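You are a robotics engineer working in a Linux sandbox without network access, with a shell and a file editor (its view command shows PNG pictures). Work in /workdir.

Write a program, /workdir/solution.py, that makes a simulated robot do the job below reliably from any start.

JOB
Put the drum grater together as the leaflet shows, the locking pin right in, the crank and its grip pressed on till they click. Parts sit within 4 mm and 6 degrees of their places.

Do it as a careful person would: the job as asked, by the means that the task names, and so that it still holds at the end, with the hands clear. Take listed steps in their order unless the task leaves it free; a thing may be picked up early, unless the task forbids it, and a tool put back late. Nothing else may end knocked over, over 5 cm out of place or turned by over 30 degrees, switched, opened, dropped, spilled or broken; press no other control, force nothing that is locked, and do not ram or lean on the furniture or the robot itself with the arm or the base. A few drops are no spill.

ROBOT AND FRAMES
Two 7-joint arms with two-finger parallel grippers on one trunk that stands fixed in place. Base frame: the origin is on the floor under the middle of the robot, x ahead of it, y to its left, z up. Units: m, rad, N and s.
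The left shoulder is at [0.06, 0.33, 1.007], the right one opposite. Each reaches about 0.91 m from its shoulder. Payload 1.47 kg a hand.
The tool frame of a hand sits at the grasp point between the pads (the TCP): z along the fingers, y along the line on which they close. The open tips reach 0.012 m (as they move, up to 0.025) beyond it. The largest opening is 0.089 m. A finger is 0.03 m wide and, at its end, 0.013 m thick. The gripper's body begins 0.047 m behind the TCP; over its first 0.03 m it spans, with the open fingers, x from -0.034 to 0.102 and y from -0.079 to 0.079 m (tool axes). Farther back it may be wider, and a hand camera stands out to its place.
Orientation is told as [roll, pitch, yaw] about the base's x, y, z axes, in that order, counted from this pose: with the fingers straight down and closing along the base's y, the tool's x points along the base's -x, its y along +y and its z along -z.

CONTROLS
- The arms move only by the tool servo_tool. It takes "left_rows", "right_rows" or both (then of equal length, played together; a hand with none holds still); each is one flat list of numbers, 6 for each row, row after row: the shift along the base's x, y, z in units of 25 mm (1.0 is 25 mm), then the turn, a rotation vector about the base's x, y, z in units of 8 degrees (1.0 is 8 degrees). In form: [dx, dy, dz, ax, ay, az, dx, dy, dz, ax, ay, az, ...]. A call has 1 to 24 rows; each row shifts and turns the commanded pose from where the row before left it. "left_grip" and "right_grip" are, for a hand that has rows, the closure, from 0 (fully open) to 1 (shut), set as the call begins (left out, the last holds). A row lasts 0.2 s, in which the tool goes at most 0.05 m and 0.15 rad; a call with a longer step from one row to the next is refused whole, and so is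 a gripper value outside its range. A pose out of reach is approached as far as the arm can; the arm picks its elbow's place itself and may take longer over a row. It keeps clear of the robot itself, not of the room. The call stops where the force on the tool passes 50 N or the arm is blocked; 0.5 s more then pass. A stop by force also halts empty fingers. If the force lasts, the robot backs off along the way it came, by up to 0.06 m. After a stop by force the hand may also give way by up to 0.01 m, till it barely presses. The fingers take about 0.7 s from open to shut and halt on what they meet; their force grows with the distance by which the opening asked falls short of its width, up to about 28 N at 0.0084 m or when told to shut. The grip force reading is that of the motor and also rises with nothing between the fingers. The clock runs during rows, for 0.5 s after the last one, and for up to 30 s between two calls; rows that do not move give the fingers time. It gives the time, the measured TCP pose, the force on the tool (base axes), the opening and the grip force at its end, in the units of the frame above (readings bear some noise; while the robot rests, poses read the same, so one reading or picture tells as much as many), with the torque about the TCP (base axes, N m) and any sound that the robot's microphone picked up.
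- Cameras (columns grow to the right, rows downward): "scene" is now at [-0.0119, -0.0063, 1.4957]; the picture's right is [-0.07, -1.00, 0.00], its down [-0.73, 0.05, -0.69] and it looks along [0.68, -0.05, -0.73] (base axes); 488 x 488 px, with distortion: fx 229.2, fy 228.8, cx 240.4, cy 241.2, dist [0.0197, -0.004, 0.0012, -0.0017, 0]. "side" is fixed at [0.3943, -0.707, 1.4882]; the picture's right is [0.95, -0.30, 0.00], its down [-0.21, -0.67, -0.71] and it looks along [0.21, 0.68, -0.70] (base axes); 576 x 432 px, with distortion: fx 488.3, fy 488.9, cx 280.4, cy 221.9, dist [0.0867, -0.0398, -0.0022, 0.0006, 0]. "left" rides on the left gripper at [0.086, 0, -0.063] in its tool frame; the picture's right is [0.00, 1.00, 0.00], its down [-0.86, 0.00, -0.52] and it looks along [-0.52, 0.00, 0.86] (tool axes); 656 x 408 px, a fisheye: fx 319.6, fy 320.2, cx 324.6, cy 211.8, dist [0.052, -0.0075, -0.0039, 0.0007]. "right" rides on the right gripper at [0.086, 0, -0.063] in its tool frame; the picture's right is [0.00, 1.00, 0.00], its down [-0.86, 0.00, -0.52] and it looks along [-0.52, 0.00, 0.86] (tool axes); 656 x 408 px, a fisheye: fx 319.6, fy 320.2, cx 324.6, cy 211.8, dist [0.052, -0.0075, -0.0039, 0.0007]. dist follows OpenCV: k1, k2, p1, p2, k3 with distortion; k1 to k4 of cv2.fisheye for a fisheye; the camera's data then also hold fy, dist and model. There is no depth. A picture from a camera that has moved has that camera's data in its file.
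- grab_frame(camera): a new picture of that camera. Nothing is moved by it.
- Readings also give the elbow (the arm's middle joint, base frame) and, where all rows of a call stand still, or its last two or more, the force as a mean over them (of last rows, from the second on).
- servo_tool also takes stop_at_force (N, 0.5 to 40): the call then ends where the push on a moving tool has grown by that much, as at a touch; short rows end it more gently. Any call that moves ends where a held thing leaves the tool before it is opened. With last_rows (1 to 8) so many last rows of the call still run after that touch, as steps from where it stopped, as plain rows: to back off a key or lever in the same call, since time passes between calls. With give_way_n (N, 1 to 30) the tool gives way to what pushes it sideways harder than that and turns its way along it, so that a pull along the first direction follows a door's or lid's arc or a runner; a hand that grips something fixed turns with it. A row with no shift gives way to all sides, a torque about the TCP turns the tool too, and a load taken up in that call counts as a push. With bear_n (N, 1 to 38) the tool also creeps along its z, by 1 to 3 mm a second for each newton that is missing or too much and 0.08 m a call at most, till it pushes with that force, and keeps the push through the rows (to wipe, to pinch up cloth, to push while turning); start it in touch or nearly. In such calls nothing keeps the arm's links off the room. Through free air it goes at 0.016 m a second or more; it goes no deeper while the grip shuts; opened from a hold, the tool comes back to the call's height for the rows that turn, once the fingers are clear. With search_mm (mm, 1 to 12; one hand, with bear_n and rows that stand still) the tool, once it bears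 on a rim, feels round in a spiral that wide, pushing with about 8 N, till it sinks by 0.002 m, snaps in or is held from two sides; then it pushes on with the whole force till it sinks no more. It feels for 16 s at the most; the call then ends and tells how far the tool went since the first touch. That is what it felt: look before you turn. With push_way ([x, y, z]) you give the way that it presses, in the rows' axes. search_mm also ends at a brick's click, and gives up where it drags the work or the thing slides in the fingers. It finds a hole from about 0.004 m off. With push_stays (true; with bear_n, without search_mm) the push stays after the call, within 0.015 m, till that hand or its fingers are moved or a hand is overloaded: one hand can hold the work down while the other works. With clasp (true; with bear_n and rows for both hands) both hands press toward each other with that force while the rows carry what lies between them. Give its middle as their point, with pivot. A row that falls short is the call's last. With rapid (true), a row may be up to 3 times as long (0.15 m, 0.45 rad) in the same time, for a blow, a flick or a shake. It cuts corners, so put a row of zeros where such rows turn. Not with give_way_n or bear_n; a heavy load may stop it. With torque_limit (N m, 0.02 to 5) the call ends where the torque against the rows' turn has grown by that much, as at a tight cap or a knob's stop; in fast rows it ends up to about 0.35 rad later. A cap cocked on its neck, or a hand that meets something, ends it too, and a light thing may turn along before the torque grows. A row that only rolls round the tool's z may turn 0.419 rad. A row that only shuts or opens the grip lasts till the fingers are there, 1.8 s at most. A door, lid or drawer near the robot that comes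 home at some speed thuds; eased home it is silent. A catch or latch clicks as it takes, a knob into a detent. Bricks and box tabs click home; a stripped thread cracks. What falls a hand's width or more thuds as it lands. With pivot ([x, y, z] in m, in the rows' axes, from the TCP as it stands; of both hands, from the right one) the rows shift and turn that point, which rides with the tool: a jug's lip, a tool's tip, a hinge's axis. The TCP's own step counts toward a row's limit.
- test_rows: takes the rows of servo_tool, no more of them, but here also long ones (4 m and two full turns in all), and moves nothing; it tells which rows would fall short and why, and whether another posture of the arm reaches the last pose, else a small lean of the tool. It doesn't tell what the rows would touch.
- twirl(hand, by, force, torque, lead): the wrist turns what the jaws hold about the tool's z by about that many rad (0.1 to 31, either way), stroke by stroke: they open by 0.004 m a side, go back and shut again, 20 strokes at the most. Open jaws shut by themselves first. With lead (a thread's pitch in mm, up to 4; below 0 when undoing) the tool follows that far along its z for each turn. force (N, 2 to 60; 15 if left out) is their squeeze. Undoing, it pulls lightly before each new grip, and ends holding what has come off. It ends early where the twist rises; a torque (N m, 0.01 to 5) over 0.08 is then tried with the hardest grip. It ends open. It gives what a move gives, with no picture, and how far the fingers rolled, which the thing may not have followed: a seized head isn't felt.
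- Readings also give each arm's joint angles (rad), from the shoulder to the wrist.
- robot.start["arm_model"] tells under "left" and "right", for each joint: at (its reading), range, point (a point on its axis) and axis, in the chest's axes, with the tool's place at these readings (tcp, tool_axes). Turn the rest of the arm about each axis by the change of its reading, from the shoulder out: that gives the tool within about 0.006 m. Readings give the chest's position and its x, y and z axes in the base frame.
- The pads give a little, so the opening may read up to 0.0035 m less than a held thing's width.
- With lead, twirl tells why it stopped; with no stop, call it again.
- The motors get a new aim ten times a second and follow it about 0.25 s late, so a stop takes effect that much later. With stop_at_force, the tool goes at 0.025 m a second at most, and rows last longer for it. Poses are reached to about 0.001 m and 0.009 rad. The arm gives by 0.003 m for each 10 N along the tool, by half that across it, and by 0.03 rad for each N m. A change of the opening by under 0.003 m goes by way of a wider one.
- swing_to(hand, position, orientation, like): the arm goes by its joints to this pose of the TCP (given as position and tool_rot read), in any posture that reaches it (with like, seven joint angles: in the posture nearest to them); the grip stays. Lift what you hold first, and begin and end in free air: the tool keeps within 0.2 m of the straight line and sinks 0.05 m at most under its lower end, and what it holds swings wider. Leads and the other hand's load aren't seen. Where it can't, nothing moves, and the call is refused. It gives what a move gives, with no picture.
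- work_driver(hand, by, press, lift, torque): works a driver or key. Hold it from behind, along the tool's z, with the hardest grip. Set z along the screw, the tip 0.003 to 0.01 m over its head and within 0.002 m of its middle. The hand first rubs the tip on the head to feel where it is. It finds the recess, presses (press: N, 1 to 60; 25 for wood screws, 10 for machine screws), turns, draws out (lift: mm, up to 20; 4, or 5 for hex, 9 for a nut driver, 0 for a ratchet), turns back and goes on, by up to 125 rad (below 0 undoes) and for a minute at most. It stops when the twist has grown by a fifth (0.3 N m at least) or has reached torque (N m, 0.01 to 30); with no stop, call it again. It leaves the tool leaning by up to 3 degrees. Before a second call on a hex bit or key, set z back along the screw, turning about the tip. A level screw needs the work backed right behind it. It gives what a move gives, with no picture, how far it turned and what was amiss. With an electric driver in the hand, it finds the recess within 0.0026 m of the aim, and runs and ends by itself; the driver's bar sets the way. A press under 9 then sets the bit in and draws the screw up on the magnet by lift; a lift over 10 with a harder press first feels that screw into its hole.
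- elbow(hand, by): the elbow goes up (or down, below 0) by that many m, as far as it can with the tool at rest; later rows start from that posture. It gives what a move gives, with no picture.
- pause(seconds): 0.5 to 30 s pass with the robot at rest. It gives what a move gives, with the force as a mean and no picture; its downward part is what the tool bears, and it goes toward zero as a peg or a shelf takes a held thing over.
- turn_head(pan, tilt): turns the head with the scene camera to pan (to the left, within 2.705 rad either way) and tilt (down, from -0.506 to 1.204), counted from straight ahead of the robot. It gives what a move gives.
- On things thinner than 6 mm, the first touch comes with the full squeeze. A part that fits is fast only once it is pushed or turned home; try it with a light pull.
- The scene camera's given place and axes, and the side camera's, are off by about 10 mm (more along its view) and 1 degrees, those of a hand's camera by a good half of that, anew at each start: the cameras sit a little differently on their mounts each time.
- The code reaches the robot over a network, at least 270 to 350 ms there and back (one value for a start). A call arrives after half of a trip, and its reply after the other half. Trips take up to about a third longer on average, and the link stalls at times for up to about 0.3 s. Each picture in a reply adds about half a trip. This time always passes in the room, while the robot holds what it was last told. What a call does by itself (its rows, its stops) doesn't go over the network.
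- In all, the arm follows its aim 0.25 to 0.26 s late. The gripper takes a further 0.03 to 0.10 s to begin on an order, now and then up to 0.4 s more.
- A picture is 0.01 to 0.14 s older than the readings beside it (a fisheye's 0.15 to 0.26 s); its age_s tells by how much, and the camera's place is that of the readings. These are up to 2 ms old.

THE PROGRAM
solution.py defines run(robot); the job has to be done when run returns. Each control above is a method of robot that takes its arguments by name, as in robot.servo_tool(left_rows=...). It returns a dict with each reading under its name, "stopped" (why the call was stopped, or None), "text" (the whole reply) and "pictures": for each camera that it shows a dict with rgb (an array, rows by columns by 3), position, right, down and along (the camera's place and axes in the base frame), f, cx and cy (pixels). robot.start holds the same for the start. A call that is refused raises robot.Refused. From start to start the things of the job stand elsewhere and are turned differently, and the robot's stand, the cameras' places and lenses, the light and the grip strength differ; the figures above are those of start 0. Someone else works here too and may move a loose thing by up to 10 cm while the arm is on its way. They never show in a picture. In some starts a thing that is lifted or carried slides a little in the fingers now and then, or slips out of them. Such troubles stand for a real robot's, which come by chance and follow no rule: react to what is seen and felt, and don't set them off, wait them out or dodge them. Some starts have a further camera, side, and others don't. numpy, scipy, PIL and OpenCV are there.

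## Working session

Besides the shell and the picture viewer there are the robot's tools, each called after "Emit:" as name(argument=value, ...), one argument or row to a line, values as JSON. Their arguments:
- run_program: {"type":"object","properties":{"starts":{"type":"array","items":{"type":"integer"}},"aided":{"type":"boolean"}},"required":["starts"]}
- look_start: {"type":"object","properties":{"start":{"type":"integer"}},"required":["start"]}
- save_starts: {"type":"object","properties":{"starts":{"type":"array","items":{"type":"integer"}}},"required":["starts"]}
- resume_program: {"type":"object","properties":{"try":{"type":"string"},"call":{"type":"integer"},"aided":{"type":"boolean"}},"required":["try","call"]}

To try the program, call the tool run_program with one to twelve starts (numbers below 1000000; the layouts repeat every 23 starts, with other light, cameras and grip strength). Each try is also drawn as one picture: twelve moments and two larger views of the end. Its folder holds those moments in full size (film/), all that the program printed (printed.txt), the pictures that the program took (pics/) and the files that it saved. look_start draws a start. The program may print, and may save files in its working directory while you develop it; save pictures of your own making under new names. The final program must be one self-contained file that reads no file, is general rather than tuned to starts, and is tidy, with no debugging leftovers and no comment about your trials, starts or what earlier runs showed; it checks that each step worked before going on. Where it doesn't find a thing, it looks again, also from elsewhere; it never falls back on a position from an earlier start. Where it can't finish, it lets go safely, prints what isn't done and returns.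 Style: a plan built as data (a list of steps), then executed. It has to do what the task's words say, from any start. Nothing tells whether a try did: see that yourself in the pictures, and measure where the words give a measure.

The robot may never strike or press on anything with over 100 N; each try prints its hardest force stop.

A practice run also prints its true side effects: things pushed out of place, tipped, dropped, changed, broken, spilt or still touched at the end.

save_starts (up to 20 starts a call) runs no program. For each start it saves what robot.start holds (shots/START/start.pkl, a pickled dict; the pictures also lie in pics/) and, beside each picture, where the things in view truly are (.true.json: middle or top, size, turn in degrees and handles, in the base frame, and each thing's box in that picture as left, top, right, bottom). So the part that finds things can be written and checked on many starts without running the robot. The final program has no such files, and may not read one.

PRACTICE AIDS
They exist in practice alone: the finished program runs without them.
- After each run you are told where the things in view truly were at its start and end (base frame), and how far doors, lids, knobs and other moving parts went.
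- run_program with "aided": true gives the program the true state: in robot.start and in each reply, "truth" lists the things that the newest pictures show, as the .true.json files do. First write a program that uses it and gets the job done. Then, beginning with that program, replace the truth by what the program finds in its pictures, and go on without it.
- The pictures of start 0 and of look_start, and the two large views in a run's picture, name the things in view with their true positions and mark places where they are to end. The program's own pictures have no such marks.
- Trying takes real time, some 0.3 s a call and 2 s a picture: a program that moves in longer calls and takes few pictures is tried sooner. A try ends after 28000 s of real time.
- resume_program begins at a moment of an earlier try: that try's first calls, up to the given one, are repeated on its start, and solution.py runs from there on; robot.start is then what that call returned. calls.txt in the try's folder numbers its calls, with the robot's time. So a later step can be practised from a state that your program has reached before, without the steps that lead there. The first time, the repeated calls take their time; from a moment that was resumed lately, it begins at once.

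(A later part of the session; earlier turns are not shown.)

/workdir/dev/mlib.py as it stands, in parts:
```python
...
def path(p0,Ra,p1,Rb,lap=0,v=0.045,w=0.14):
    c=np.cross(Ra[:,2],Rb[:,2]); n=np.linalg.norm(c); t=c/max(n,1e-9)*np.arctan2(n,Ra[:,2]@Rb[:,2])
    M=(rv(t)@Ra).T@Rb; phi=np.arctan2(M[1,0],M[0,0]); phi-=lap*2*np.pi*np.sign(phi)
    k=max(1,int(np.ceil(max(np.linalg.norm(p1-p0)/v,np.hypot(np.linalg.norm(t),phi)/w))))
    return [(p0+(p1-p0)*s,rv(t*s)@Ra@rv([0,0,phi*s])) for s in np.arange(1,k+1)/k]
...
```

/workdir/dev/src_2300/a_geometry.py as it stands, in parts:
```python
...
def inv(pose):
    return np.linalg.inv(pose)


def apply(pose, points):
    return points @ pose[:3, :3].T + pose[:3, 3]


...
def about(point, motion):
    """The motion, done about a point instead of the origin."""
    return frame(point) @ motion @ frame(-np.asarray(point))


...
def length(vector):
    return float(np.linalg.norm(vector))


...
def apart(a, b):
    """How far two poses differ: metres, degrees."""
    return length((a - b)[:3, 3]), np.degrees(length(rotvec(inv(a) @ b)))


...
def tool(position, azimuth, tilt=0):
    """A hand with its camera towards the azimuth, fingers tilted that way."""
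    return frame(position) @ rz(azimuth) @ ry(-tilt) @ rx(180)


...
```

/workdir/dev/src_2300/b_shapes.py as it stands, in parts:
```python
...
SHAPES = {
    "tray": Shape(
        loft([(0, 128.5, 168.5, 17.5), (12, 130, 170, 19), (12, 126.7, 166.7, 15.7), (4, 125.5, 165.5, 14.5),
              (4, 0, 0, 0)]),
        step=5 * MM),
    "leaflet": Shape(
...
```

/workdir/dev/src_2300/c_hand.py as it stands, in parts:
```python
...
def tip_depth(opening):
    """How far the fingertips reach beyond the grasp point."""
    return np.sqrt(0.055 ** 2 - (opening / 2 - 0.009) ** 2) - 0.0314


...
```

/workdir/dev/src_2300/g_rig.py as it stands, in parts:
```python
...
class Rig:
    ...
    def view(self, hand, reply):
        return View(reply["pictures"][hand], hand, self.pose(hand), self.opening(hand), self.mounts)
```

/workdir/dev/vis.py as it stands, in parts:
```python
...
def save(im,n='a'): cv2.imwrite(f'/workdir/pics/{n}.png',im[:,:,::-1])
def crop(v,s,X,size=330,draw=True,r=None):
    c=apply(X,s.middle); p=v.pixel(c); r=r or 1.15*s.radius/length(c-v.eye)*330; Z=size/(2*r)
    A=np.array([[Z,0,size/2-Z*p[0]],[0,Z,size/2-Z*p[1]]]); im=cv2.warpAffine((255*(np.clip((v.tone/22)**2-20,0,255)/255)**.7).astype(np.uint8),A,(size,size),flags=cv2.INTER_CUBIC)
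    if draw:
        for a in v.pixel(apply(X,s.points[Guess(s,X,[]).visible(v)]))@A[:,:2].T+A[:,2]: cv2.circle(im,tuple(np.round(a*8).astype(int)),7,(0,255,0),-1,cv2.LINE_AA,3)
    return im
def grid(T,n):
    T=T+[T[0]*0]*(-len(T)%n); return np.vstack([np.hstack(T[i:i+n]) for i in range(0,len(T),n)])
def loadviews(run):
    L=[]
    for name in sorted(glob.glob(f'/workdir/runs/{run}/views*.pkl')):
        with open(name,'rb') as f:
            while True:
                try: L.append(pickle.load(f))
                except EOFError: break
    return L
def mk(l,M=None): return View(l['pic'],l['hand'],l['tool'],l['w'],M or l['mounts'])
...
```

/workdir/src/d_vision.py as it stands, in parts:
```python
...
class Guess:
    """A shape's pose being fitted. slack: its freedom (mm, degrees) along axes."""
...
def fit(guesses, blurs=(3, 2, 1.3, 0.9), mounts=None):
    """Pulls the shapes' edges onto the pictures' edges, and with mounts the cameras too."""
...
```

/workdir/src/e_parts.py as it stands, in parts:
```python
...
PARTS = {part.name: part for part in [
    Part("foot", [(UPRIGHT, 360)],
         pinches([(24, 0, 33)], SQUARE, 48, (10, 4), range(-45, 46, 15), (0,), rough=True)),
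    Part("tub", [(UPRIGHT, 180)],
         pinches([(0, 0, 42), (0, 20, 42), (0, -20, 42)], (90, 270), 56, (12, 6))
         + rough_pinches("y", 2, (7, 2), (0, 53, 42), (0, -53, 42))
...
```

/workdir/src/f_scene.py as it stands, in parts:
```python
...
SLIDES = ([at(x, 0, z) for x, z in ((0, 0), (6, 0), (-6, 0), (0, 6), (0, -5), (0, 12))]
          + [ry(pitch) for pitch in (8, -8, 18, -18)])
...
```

```bash
cd /workdir/dev; grep "view#4[3-9]" ../runs/038_start103/log.txt | tr -s ' '; cat > t74.py <<'E'
from vis import *
L=loadviews('038_start103')
T=[]
for i,j in ((45,46),(46,47),(47,48)):
    l=L[i]; v=mk(l); h=L[j]['loads']['right'][1]; X=v.tool@h
    t=[t for t in l['truth'] if 'crank' in t['name'] and 'tray' not in t['name'] and 'grip' not in t['name']]; print(i,t)
    T+= [crop(v,SHAPES['crank'],X,480,False),crop(v,SHAPES['crank'],X,480,True)]
save(grid(T,2))
E
OMP_NUM_THREADS=1 python t74.py
```

```text
224 451s view#43 right
234 468s view#44 left
239 477s view#45 right
242 481s view#46 right
265 526s view#47 right
288 570s view#48 right
324 640s view#49 left
45 [{'name': 'grater crank', 'centre': [0.549, -0.15, 0.895], 'size': [0.085, 0.023, 0.046], 'yaw': 9.0, 'tilt': 90, 'foot_top_z': [0.87, 0.921]}]
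46 [{'name': 'grater crank', 'centre': [0.546, -0.151, 0.899], 'size': [0.085, 0.023, 0.046], 'yaw': 7.0, 'tilt': 90, 'foot_top_z': [0.878, 0.919]}]
47 [{'name': 'grater crank', 'centre': [0.545, -0.151, 0.898], 'size': [0.085, 0.023, 0.046], 'yaw': 7.0, 'tilt': 90, 'foot_top_z': [0.878, 0.918]}]
```

View /workdir/pics/a.png

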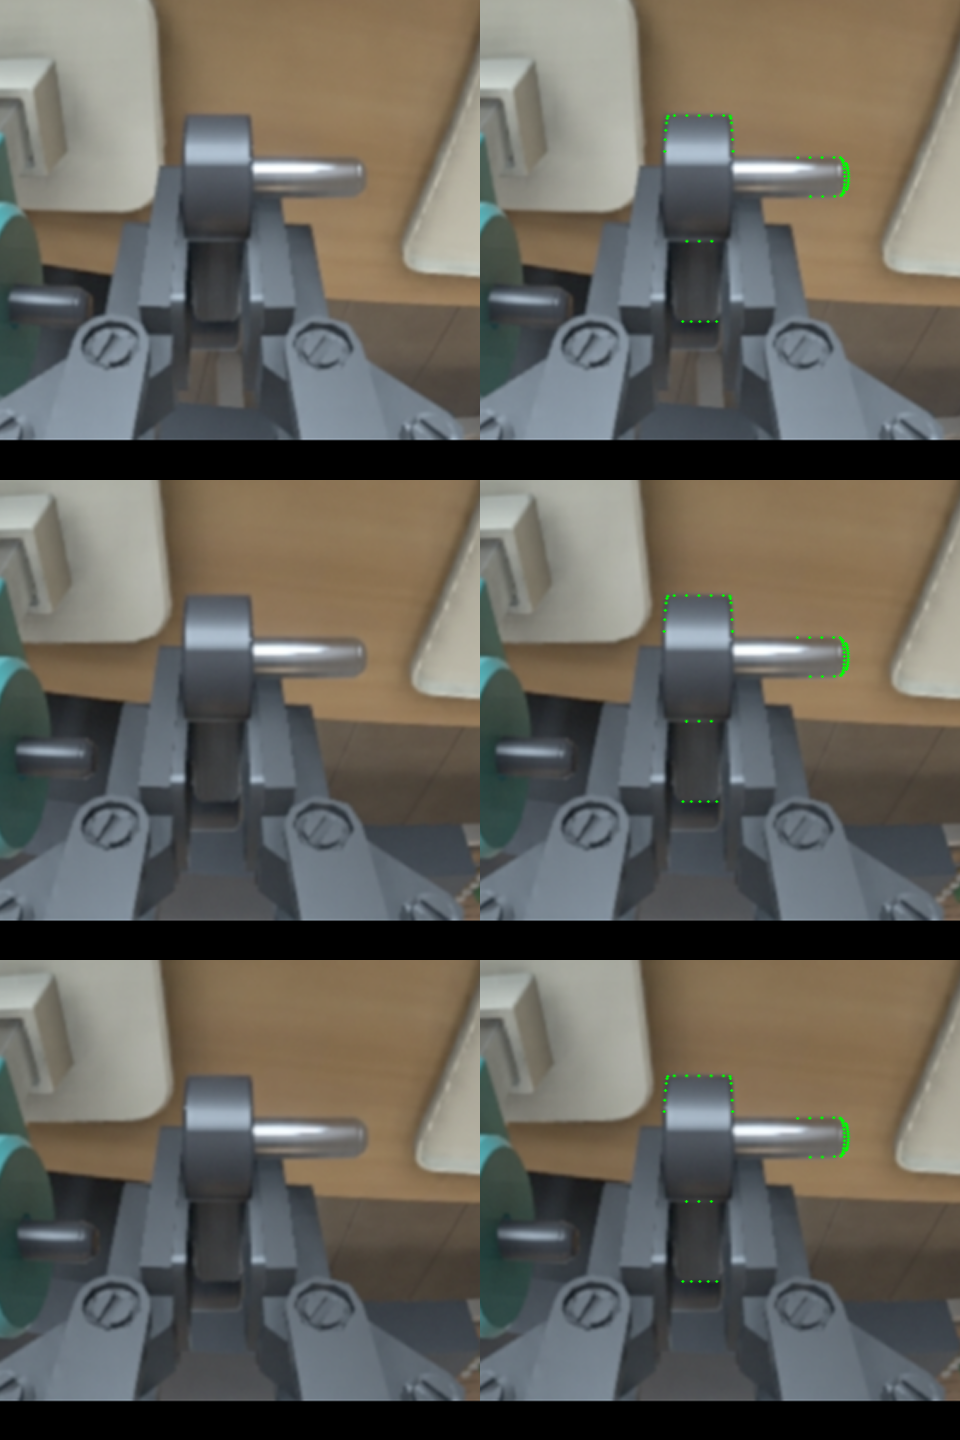

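```bash
cd /workdir/dev; cat > t75.py <<'E'
from vis import *
import os
# all held-part views of dev runs: nominal score against the rival's, with the true error of each
def both(name,hold,view):
    part=PARTS[name]; pads=np.array([0,0,tip_depth(view.opening)-0.012])
    def fitted(slides,slack):
        g=[Guess(part.shape,view.tool@about(pads,s)@hold,[view],slack,view.tool[:3,:3],pivot=apply(inv(hold),pads)) for s in slides]
        fit(g,(6,4,3,2,1.3,1)); return max(g,key=lambda x:x.score)
    return fitted(SLIDES[:1],(1.5,0.5,0.6,0.7,1.5,1)),fitted(SLIDES,(2,0.5,2,0.7,2,1))
runs=sorted(os.path.basename(d) for d in glob.glob('/workdir/runs/03[0-8]_*') if glob.glob(d+'/views*.pkl'))
for run in runs[int(sys.argv[1])::2]:
    for i,l in enumerate(loadviews(run)):
        if not l['tag'].startswith('line_up') or l['hand'] not in l['loads']: continue
        n,h=l['loads'][l['hand']]; v=mk(l); a,b=both(n,h,v)
        t=[t for t in l['truth'] or [] if t['name'].split()[-1]==n]
        if b.score>a.score+0.03 or a.score<0.5:
            e=lambda g: length(apply(g.pose,SHAPES[n].middle)-t[0]['centre'])*1e3 if t else -1
            print(run,i,n,f'{a.score:.2f} {b.score:.2f} seen {a.seen:.0f} {b.seen:.0f} err {e(a):.1f} {e(b):.1f} apart %.1f mm %.1f'%(apart(a.pose,b.pose)[0]*1e3,apart(a.pose,b.pose)[1]),flush=True)
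E
export OMP_NUM_THREADS=1 OPENBLAS_NUM_THREADS=1; (python t75.py 0 > /tmp/a0 2>&1 &  python t75.py 1 > /tmp/a1 2>&1; wait); sort -k3,3 /tmp/a0 /tmp/a1
```

```text
031_start74 19 column 0.80 0.84 seen 108 106 err 1.6 3.0 apart 1.6 mm 0.4
032_start79 19 column 0.72 0.76 seen 115 117 err 1.3 2.6 apart 1.5 mm 0.4
032_start80 16 column 0.57 0.78 seen 178 182 err 3.9 0.8 apart 4.3 mm 1.9
033_start83 19 column 0.57 0.77 seen 111 106 err 2.8 1.8 apart 6.1 mm 2.7
033_start86 19 column 0.73 0.77 seen 183 184 err 0.3 2.0 apart 1.5 mm 0.5
036_start101 19 column 0.65 0.80 seen 155 156 err 3.6 1.5 apart 4.0 mm 1.6
038_start104 28 column 0.51 0.66 seen 132 137 err 4.5 2.0 apart 5.9 mm 1.2
033_start87 35 crank 0.23 0.30 seen 52 53 err 32.3 27.5 apart 6.4 mm 18.8
033_start87 36 crank 0.46 0.60 seen 46 61 err 16.0 9.9 apart 6.4 mm 0.2
033_start87 37 crank 0.60 0.79 seen 60 67 err 10.4 1.5 apart 11.5 mm 2.9
034_start89 41 crank 0.75 0.79 seen 50 50 err 0.3 0.7 apart 0.5 mm 0.6
036_start101 67 crank 0.54 0.62 seen 78 74 err 1.5 3.7 apart 2.9 mm 1.3
038_start103 45 crank 0.64 0.69 seen 36 36 err 0.9 3.7 apart 3.8 mm 8.1
038_start104 45 crank 0.16 0.25 seen 38 37 err 22.2 24.0 apart 2.6 mm 0.5
038_start108 84 crank 0.75 0.78 seen 51 48 err 0.8 0.6 apart 0.8 mm 1.0
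038_start110 57 crank 0.73 0.78 seen 51 51 err 1.4 1.2 apart 0.5 mm 0.2
032_start81 42 drum 0.58 0.62 seen 99 98 err 1.2 2.2 apart 1.6 mm 0.1
032_start82 43 drum 0.62 0.71 seen 102 98 err 0.6 1.7 apart 2.1 mm 0.3
033_start84 53 drum 0.58 0.65 seen 102 102 err 1.2 1.2 apart 0.7 mm 0.4
034_start91 40 drum 0.62 0.68 seen 91 90 err 1.1 2.1 apart 1.2 mm 0.0
036_start98 32 drum 0.43 0.56 seen 84 81 err 3.2 2.0 apart 1.5 mm 1.9
037_start107 37 drum 0.62 0.65 seen 110 106 err 2.1 2.6 apart 1.7 mm 1.9
032_start77 101 grip 0.53 0.62 seen 46 43 err 0.9 2.7 apart 3.3 mm 1.2
032_start82 54 grip 0.60 0.65 seen 45 43 err 1.4 3.0 apart 3.7 mm 1.5
033_start85 46 grip 0.55 0.59 seen 46 44 err 0.9 3.5 apart 2.9 mm 1.2
033_start86 53 grip 0.56 0.60 seen 45 42 err 1.5 2.6 apart 3.3 mm 1.4
034_start88 38 grip 0.60 0.63 seen 45 44 err 1.1 1.1 apart 0.6 mm 0.1
034_start91 60 grip 0.48 0.53 seen 46 46 err 3.1 1.4 apart 1.8 mm 0.3
036_start100 55 grip 0.53 0.57 seen 44 42 err 0.4 2.9 apart 3.3 mm 0.6
036_start102 46 grip 0.57 0.61 seen 44 42 err 1.5 2.4 apart 3.2 mm 1.4
036_start98 47 grip 0.62 0.67 seen 49 48 err 2.4 2.1 apart 0.5 mm 0.3
037_start105 53 grip 0.56 0.61 seen 45 43 err 0.6 2.7 apart 2.7 mm 0.7
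038_start103 67 grip 0.55 0.62 seen 47 44 err 2.1 1.8 apart 3.3 mm 1.1
038_start104 73 grip 0.58 0.63 seen 47 45 err 2.9 2.4 apart 0.6 mm 0.2
038_start108 97 grip 0.56 0.60 seen 46 41 err 2.5 2.0 apart 3.3 mm 1.9
033_start84 86 hopper 0.42 0.47 seen 229 237 err 2.5 5.8 apart 5.2 mm 12.2
033_start87 48 hopper 0.41 0.55 seen 232 219 err 3.3 1.0 apart 4.6 mm 4.0
038_start103 73 hopper 0.47 0.50 seen 206 222 err 0.7 1.4 apart 1.9 mm 2.2
038_start109 109 hopper 0.49 0.59 seen 175 175 err 1.6 1.1 apart 2.4 mm 0.9
031_start72 26 housing 0.54 0.64 seen 317 313 err 1.1 1.2 apart 2.0 mm 0.6
031_start74 23 housing 0.59 0.63 seen 323 324 err 0.6 1.4 apart 0.8 mm 0.5
032_start80 21 housing 0.56 0.64 seen 321 325 err 3.6 1.0 apart 2.8 mm 1.2
032_start81 22 housing 0.61 0.66 seen 218 219 err 0.3 1.1 apart 0.9 mm 0.4
033_start83 23 housing 0.54 0.59 seen 212 212 err 0.6 1.7 apart 1.2 mm 0.3
033_start83 26 housing 0.58 0.61 seen 308 306 err 1.4 2.1 apart 2.1 mm 0.7
033_start84 42 housing 0.60 0.72 seen 120 146 err 0.7 0.9 apart 1.6 mm 0.2
034_start92 26 housing 0.55 0.64 seen 135 137 err 6.4 4.3 apart 2.1 mm 0.2
036_start101 38 housing 0.39 0.72 seen 262 268 err 7.2 0.9 apart 8.7 mm 2.3
036_start102 23 housing 0.61 0.64 seen 219 219 err 0.7 1.8 apart 2.3 mm 0.4
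036_start98 23 housing 0.38 0.67 seen 241 248 err 5.3 0.9 apart 5.6 mm 1.3
036_start99 35 housing 0.37 0.60 seen 244 253 err 4.7 2.3 apart 6.9 mm 2.7
037_start107 26 housing 0.63 0.70 seen 185 232 err 0.7 1.0 apart 0.4 mm 0.2
032_start80 46 pin 0.46 0.56 seen 37 39 err 6.9 10.1 apart 3.3 mm 0.3
032_start82 39 pin 0.61 0.65 seen 41 42 err 0.9 3.4 apart 4.0 mm 0.8
033_start85 30 pin 0.67 0.70 seen 40 40 err 0.4 3.3 apart 3.6 mm 0.6
037_start105 39 pin 0.68 0.72 seen 41 41 err 1.5 4.9 apart 4.3 mm 0.7
037_start106 39 pin 0.60 0.66 seen 43 50 err 1.2 2.2 apart 2.8 mm 6.3
038_start108 51 pin 0.68 0.72 seen 64 64 err 1.8 1.8 apart 2.7 mm 0.5
038_start109 65 pin 0.65 0.73 seen 65 63 err 0.9 1.9 apart 2.3 mm 1.4
038_start110 48 pin 0.67 0.73 seen 40 42 err 0.2 3.9 apart 3.8 mm 0.8
031_start75 77 pusher 0.64 0.72 seen 133 131 err 1.2 2.8 apart 1.6 mm 1.1
032_start77 123 pusher 0.69 0.73 seen 132 131 err 1.5 1.3 apart 2.1 mm 1.4
032_start77 96 pusher 0.67 0.78 seen 130 119 err 0.9 6.7 apart 6.3 mm 2.3
032_start81 55 pusher 0.73 0.80 seen 127 126 err 0.8 3.4 apart 2.4 mm 1.0
032_start81 85 pusher 0.64 0.71 seen 129 131 err 1.7 3.4 apart 4.0 mm 1.2
033_start84 91 pusher 0.61 0.69 seen 85 85 err 2.9 1.3 apart 3.8 mm 1.2
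033_start85 59 pusher 0.75 0.79 seen 78 80 err 2.8 1.9 apart 1.1 mm 0.2
033_start86 63 pusher 0.63 0.73 seen 127 127 err 1.2 3.4 apart 2.6 mm 1.1
034_start90 54 pusher 0.59 0.62 seen 105 104 err 0.8 3.1 apart 3.0 mm 0.8
034_start91 70 pusher 0.57 0.60 seen 105 103 err 0.7 2.1 apart 2.1 mm 1.4
034_start92 58 pusher 0.71 0.75 seen 92 94 err 2.6 1.6 apart 1.1 mm 0.3
036_start100 52 pusher 0.66 0.74 seen 124 123 err 0.7 2.4 apart 1.7 mm 1.4
036_start98 44 pusher 0.73 0.79 seen 126 124 err 1.1 2.5 apart 1.3 mm 1.0
037_start105 75 pusher 0.63 0.83 seen 58 58 err 0.7 1.2 apart 0.6 mm 0.5
037_start105 78 pusher 0.42 0.63 seen 81 87 err 2.8 3.4 apart 10.0 mm 16.0
037_start106 84 pusher 0.62 0.65 seen 113 114 err 1.3 0.6 apart 0.7 mm 0.6
037_start107 57 pusher 0.62 0.65 seen 88 89 err 3.3 2.1 apart 1.2 mm 0.2
038_start103 77 pusher 0.71 0.74 seen 124 124 err 2.1 1.2 apart 1.0 mm 0.2
038_start104 64 pusher 0.73 0.77 seen 129 129 err 0.3 1.5 apart 1.0 mm 1.1
038_start104 83 pusher 0.60 0.66 seen 106 105 err 0.6 2.6 apart 2.3 mm 1.4
038_start108 108 pusher 0.66 0.75 seen 127 116 err 1.0 7.2 apart 6.6 mm 2.1
038_start108 110 pusher 0.69 0.73 seen 125 126 err 6.6 5.3 apart 1.6 mm 0.9
038_start110 101 pusher 0.57 0.75 seen 100 98 err 2.0 1.3 apart 1.3 mm 2.3
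038_start110 106 pusher 0.61 0.69 seen 84 81 err 2.0 2.8 apart 4.5 mm 0.5
034_start92 15 tub 0.64 0.67 seen 275 262 err 1.9 2.5 apart 0.7 mm 0.5
034_start92 18 tub 0.50 0.60 seen 246 251 err 5.9 1.9 apart 4.3 mm 3.1
036_start101 15 tub 0.61 0.64 seen 253 249 err 5.5 1.9 apart 4.4 mm 0.8
038_start104 12 tub 0.51 0.55 seen 245 258 err 4.2 1.2 apart 4.1 mm 0.9
038_start108 18 tub 0.65 0.68 seen 298 305 err 0.9 1.1 apart 1.4 mm 1.1
038_start109 16 tub 0.53 0.69 seen 250 244 err 6.0 1.6 apart 5.5 mm 0.4
```

```bash
cd /workdir; f(){ sed -e 's/(truth of [0-9]*)//' -e 's/  */ /g' -e 's/ T\[[^]]*\]//g' -e "s/{'stop_at_force': \([0-9.]*\)}/sf\1/" -e 's/stopped in row/row/' | grep -v "elbow" | cut -c1-190; }; sed -n 296,311p runs/038_start104/log.txt | f; echo ......; sed -n 566,608p runs/038_start104/log.txt | f; echo ....; sed -n 608,830p runs/038_start104/log.txt | f | grep -v "servo\|view#"
```

```text
236 454s fit_held crank -> score0.61 d[-8.8 0.5 2.4] r[ 0.2 -46.3 0.3] err[14.3 9.2 15.5] yaw0.1 up[-0. 6.9 -7.2] tilt90 [1s]
237 457s . servo rx6 p[ 529.3 -339.9 795.8] F[0.3 0. 0.7] w11.9 sf10 
239 458s view#46 right
239 458s fit_held crank -> score0.53 d[-1.8 -0.2 -0.2] r[ 0.2 -0.5 -0.2] err[20.9 13.4 -2.4] yaw0.2 up[ 0. 10. -0.1] tilt90 [0s]
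240 461s . servo rx11 p[ 527.3 -340.3 787.6] F[0.4 0.1 1.3] w11.9 sf4 row 5 (right hand): F
240 461s release right
241 462s . servo rx1 p[ 527.1 -341.3 787.7] F[-1.1 0. -0.1] w28.1 {'right_grip': 0.69} 
242 464s . servo rx7 p[ 568.4 -316.5 830.8] F[ 0.4 0.9 -0.1] w28.1 
242 464s next_move crank -> <crank r c2.2 15/152/452>5/-156/477 to[ 584.1 -199.8 895.9] -99> [0s]
242 464s approach <crank r c2.2 15/152/452>5/-156/477 to[ 584.1 -199.8 895.9] -99>
245 469s . servo rx12 p[ 543. -329.7 836.9] F[-0.1 -0.7 0.1] w25.4 {'right_grip': 0.71} 
247 471s view#47 right
247 471s in_place crank -> False score0.10 seen122 err[23.8 27.4 0.7] yaw-26.1 up[ 0. 10. 0.] tilt111 [0s]
247 471s SETBACK the crank is not where it was
247 471s review crank
......
456 883s sight_seat pusher -> d[-0. 0.5 0. ] foot err[0.6 0.3 0.8] yaw0.0 up[-0. -0. 10.] tilt0 [0s]
456 883s home_in pusher right 
457 890s . servo rx23 p[ 568.6 -127.4 994. ] F[-1. -0.3 2.9] w23.4 sf5 
457 890s release right
458 891s . servo rx1 p[ 568.6 -127.4 993.9] F[-1.6 -0.3 2. ] w23.4 
459 892s . servo rx1 p[ 568.5 -127.7 992.7] F[0. 0.2 0.4] w38.9 {'right_grip': 0.56} 
460 894s . servo rx7 p[ 569.2 -129.4 1057.6] F[ 0.5 0.1 -0.1] w38.9 
462 895s view#84 right
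462 895s sight_part pusher -> off3.1 merit0.73 est[-0.5 0.6 3. ] true[0. 1.8 0. ] tilt3 [1s]
462 895s inspect pusher -> True [1s]
462 895s plumb crank straight down
464 904s . servo rx24 p[ 552.9 -221.8 1057. ] F[0.4 1. 0.8] w69.9 {'right_grip': 0.21} 
465 907s . servo rx13 p[ 549.6 -241. 907.1] F[-0.4 -0.4 0.3] w69.9 {'right_grip': 0.21} 
467 908s view#85 right
467 908s sight_seat crank straight down -> d[ 0.2 -0.3 0.1] foot err[0.5 2.7 0.8] yaw0.5 up[-0. -0. 10.] tilt0 [0s]
467 908s reach_down right 
468 913s . servo rx14 p[ 552.4 -223. 844.2] F[-1. 0.2 0.6] w69.9 sf7 
469 914s . servo rx1 p[ 552.2 -223.1 844.3] F[ 0.9 0.2 -0.1] w34.8 {'right_grip': 0.61} 
470 916s . servo rx1 p[ 552.2 -223.1 844.3] F[-0.2 0.5 -0.1] w24.1 {'right_grip': 0.73} 
471 917s . servo rx1 p[ 552.2 -223.1 844.3] F[ 0.4 1. -0.1] w69.6 {'right_grip': 0.21} 
472 920s . servo rx9 p[ 549.3 -239.2 907.1] F[ 0.2 -0.1 -0.3] w69.6 
474 921s view#86 right
474 921s sight_part grip -> off4.6 merit0.56 est[-2. 4.1 0.5] true[-2.7 4.7 -0.3] tilt90 [0s]
474 921s sight_seat crank straight down -> d[ 0.3 -0.4 0.1] foot err[0.5 2.7 0.8] yaw0.5 up[-0. -0. 10.] tilt0 [0s]
474 921s reach_down right 
475 926s . servo rx14 p[ 551.5 -222.2 844.2] F[ 0.4 -0.2 0.4] w69.6 sf7 
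476 927s . servo rx1 p[ 551.3 -222.5 843.9] F[0.4 0.2 0.9] w34.2 {'right_grip': 0.61} 
477 928s . servo rx1 p[ 551.3 -222.6 843.9] F[-0.1 0.8 -0.1] w24.5 {'right_grip': 0.73} 
478 930s . servo rx1 p[ 551.3 -222.5 843.9] F[-0.5 -0.1 0.3] w69.8 {'right_grip': 0.21} 
479 932s . servo rx9 p[ 548.6 -239.2 906.9] F[ 0.2 -0.1 0.1] w69.8 
481 933s view#87 right
481 933s sight_part grip -> off3.7 merit0.59 est[-2. 3. 0.5] true[-2.4 2.7 -0.3] tilt90 [0s]
481 933s sight_seat crank straight down -> d[ 0.3 -0.1 0.1] foot err[0.3 2.8 0.8] yaw0.3 up[-0. -0. 10.] tilt0 [0s]
481 933s reach_down right 
482 938s . servo rx13 p[ 550.4 -222.2 844.1] F[-0.1 0.3 0.7] w69.8 sf7 
483 940s . servo rx1 p[ 550.5 -222.2 844.4] F[0.1 0.7 0.3] w34.6 {'right_grip': 0.61} 
484 941s . servo rx1 p[ 550.5 -222.3 844.4] F[-0.5 -0.4 -0.3] w24.1 {'right_grip': 0.73} 
485 942s . servo rx1 p[ 550.5 -222.2 844.4] F[ 0. 0.5 -0.1] w70.4 {'right_grip': 0.21} 
486 945s . servo rx9 p[ 548.7 -238.5 908. ] F[-0.6 0. -0.2] w70.4 
488 946s view#88 right
488 946s sight_part grip -> off3.5 merit0.61 est[-2.3 2.6 0.4] true[-2.4 2.7 -0.3] tilt90 [0s]
488 946s SETBACK it does not stay there
488 946s review crank straight down
....
488 946s review crank straight down
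488 946s let_go
488 946s survey 
525 988s sight_part pusher -> off1.6 merit0.61 est[ 0.9 1.3 -0.1] true[0. 1.8 0. ] tilt3 [2s]
525 988s inspect pusher 0.48 -> True [2s]
525 988s sight_part hopper -> off1.1 merit0.69 est[ 0.4 1. -0.3] true[0.2 0.8 0. ] tilt0 [1s]
525 988s inspect hopper 0.48 -> True [1s]
525 988s sight_part grip -> off3.9 merit0.71 est[-2.5 2.9 -0.3] true[-2.4 2.7 -0.3] tilt90 [1s]
525 988s inspect grip 0.48 -> True [1s]
525 988s sight_part pin -> off1.4 merit0.65 est[ 0.4 -1.2 -0.6] true[ 0.9 -1.3 -0.5] tilt92 [2s]
525 988s inspect pin 0.48 -> True [2s]
525 988s sight_part tub -> off0.4 merit0.61 est[ 0.2 -0.2 0.3] true[ 0.3 -0. 0. ] tilt0 [1s]
525 988s inspect tub 0.48 -> True [1s]
525 988s find_parts -> [0s]
525 988s plumb crank straight down
526 1008s unwind left 4.53 0
530 1015s . swing lx0 p[ 535.8 329.7 1020.4] F[-0.4 -0.3 -0.5] w88.7 
537 1027s sight_seat crank straight down -> d[ 0.3 -0.4 0. ] foot err[0.3 2.7 0.8] yaw0.4 up[-0. -0. 10.] tilt0 [0s]
537 1027s reach_down right 
544 1039s sight_part grip -> off3.4 merit0.61 est[-2.2 2.6 0.3] true[-2.4 2.7 -0.3] tilt90 [0s]
544 1039s sight_seat crank straight down -> d[ 0.5 -0.3 -0. ] foot err[0.4 2.3 0.8] yaw0.3 up[-0. -0. 10.] tilt0 [0s]
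544 1039s reach_down right 
551 1052s sight_part grip -> off3.7 merit0.58 est[-2.2 2.9 0.4] true[-2.4 2.7 -0.3] tilt90 [0s]
551 1052s sight_seat crank straight down -> d[ 0.4 -0.1 0. ] foot err[0.5 2.5 0.8] yaw0.1 up[-0. -0. 10.] tilt0 [0s]
551 1052s reach_down right 
558 1064s sight_part grip -> off3.7 merit0.56 est[-2.3 2.9 0.3] true[-2.4 2.7 -0.3] tilt90 [0s]
558 1064s SETBACK it does not stay there
558 1064s review crank straight down
558 1064s let_go
558 1064s survey 
567 1081s unwind left -12.43 0.09
571 1088s . swing lx0 p[ 534.5 330.3 1020. ] F[0.2 0.3 1.2] w88.7 
578 1096s unwind left -3.55 0.09
582 1103s . swing lx0 p[ 534.5 330.4 1020.1] F[0.8 0.4 0.6] w88.7 
589 1111s unwind left 4.53 0.09
593 1118s . swing lx0 p[ 535.2 329.7 1020. ] F[-0.8 0.2 0.4] w88.7 
599 1123s sight_part pusher -> off3.9 merit0.70 est[0.7 1. 3.7] true[0. 1.8 0. ] tilt3 [0s]
599 1123s inspect pusher 0.48 -> True [0s]
599 1123s sight_part hopper -> off2.5 merit0.71 est[ 0.1 -2.3 -1.2] true[0.2 0.8 0. ] tilt0 [0s]
599 1123s inspect hopper 0.48 -> True [0s]
599 1123s sight_part grip -> off11.5 merit0.35 est[11.2 2.7 -0.4] true[-2.4 2.7 -0.3] tilt90 [1s]
599 1123s inspect grip 0.48 -> False [1s]
599 1123s sight_part crank -> off3.4 merit0.55 est[-3.3 1.4 -0.4] true[-2.2 1.6 -0.3] tilt90 [15s]
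599 1123s inspect crank 0.48 -> True [15s]
599 1123s sight_part pin -> off1.3 merit0.43 est[ 0.4 -1. -0.6] true[ 0.9 -1.3 -0.5] tilt92 [2s]
599 1123s inspect pin 0.48 -> False [2s]
599 1123s sight_part tub -> off1.4 merit0.62 est[ 0. -1. 1.] true[ 0.3 -0. 0. ] tilt0 [1s]
599 1123s inspect tub 0.48 -> True [1s]
599 1123s find_parts -> 
 grip 0.62 err[0.8 1. 0.6] yaw2.5 up[-1.3 -0.4 9.9] tilt90 
 pin 0.26 NOT FOUND [50s]
599 1123s sight_part pin -> off1.2 merit0.43 est[ 0.3 -1. -0.6] true[ 0.9 -1.3 -0.5] tilt92 [2s]
599 1123s inspect pin 0.48 0.26 -> False [2s]
599 1123s sight_part grip -> off0.6 merit0.57 est[-2.9 3.2 0.1] true[-2.4 2.7 -0.3] tilt90 [1s]
599 1123s inspect grip 0.48 0.62 -> True [1s]
599 1123s side_views crank straight down left right
600 1155s unwind left 87.95 0.09
604 1163s . swing lx0 p[ 535.2 329.4 1020.2] F[-0.1 -0.2 0.3] w88.7 
609 1171s unwind left 138.01 0.09
613 1179s . swing lx0 p[ 535.3 330.1 1020.5] F[-0.3 0.6 -0.3] w88.7 
628 1204s sight_part pin -> off1.0 merit0.66 est[ 0.2 -0.7 0.6] true[ 0.9 -1.3 -0.5] tilt92 [2s]
628 1204s inspect pin 0.48 0.26 -> True [2s]
628 1204s plumb crank straight down
632 1211s sight_seat crank straight down -> d[ 0.4 -0.1 -0. ] foot err[0.7 2.4 0.8] yaw0.0 up[-0. -0. 10.] tilt0 [0s]
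632 1211s reach_down right 
639 1224s sight_part grip -> off3.9 merit0.60 est[-2.1 3.2 0.4] true[-2.4 2.7 -0.3] tilt90 [1s]
639 1224s sight_seat crank straight down -> d[ 0.5 0.1 -0.1] foot err[0.4 2.6 0.8] yaw-0.0 up[-0. -0. 10.] tilt0 [0s]
639 1224s reach_down right 
646 1237s sight_part grip -> off3.8 merit0.60 est[-2.3 3.1 0.5] true[-2.4 2.7 -0.3] tilt90 [0s]
646 1237s sight_seat crank straight down -> d[ 0.6 -0.1 -0.1] foot err[0.5 2.2 0.8] yaw-0.0 up[-0. -0. 10.] tilt0 [0s]
646 1237s reach_down right 
653 1250s sight_part grip -> off3.6 merit0.62 est[-2.3 2.7 0.4] true[-2.4 2.7 -0.3] tilt90 [0s]
653 1250s SETBACK it does not stay there
653 1250s review crank straight down
653 1250s let_go
653 1250s survey 
690 1292s sight_part pusher -> off1.6 merit0.60 est[ 0.8 1.4 -0.2] true[0. 1.8 0. ] tilt4 [2s]
690 1292s inspect pusher 0.48 -> True [2s]
690 1292s sight_part hopper -> off1.0 merit0.71 est[ 0.4 0.9 -0.2] true[0.2 0.8 0. ] tilt0 [1s]
690 1292s inspect hopper 0.48 -> True [1s]
690 1292s sight_part grip -> off4.4 merit0.73 est[-2.9 3.3 -0. ] true[-2.4 2.7 -0.3] tilt90 [2s]
690 1292s inspect grip 0.48 -> True [2s]
690 1292s sight_part pin -> off1.5 merit0.66 est[ 0.4 -1.3 -0.4] true[ 0.9 -1.3 -0.5] tilt92 [2s]
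690 1292s inspect pin 0.48 -> True [2s]
690 1292s sight_part tub -> off0.6 merit0.61 est[ 0.2 -0.6 0.2] true[ 0.3 -0. 0. ] tilt0 [2s]
690 1292s inspect tub 0.48 -> True [2s]
690 1292s find_parts -> [0s]
690 1292s plumb crank straight down
698 1326s sight_seat crank straight down -> d[ 0.4 -0. -0. ] foot err[0.5 2.2 0.8] yaw-0.2 up[-0. -0. 10.] tilt0 [0s]
698 1326s reach_down right 
```

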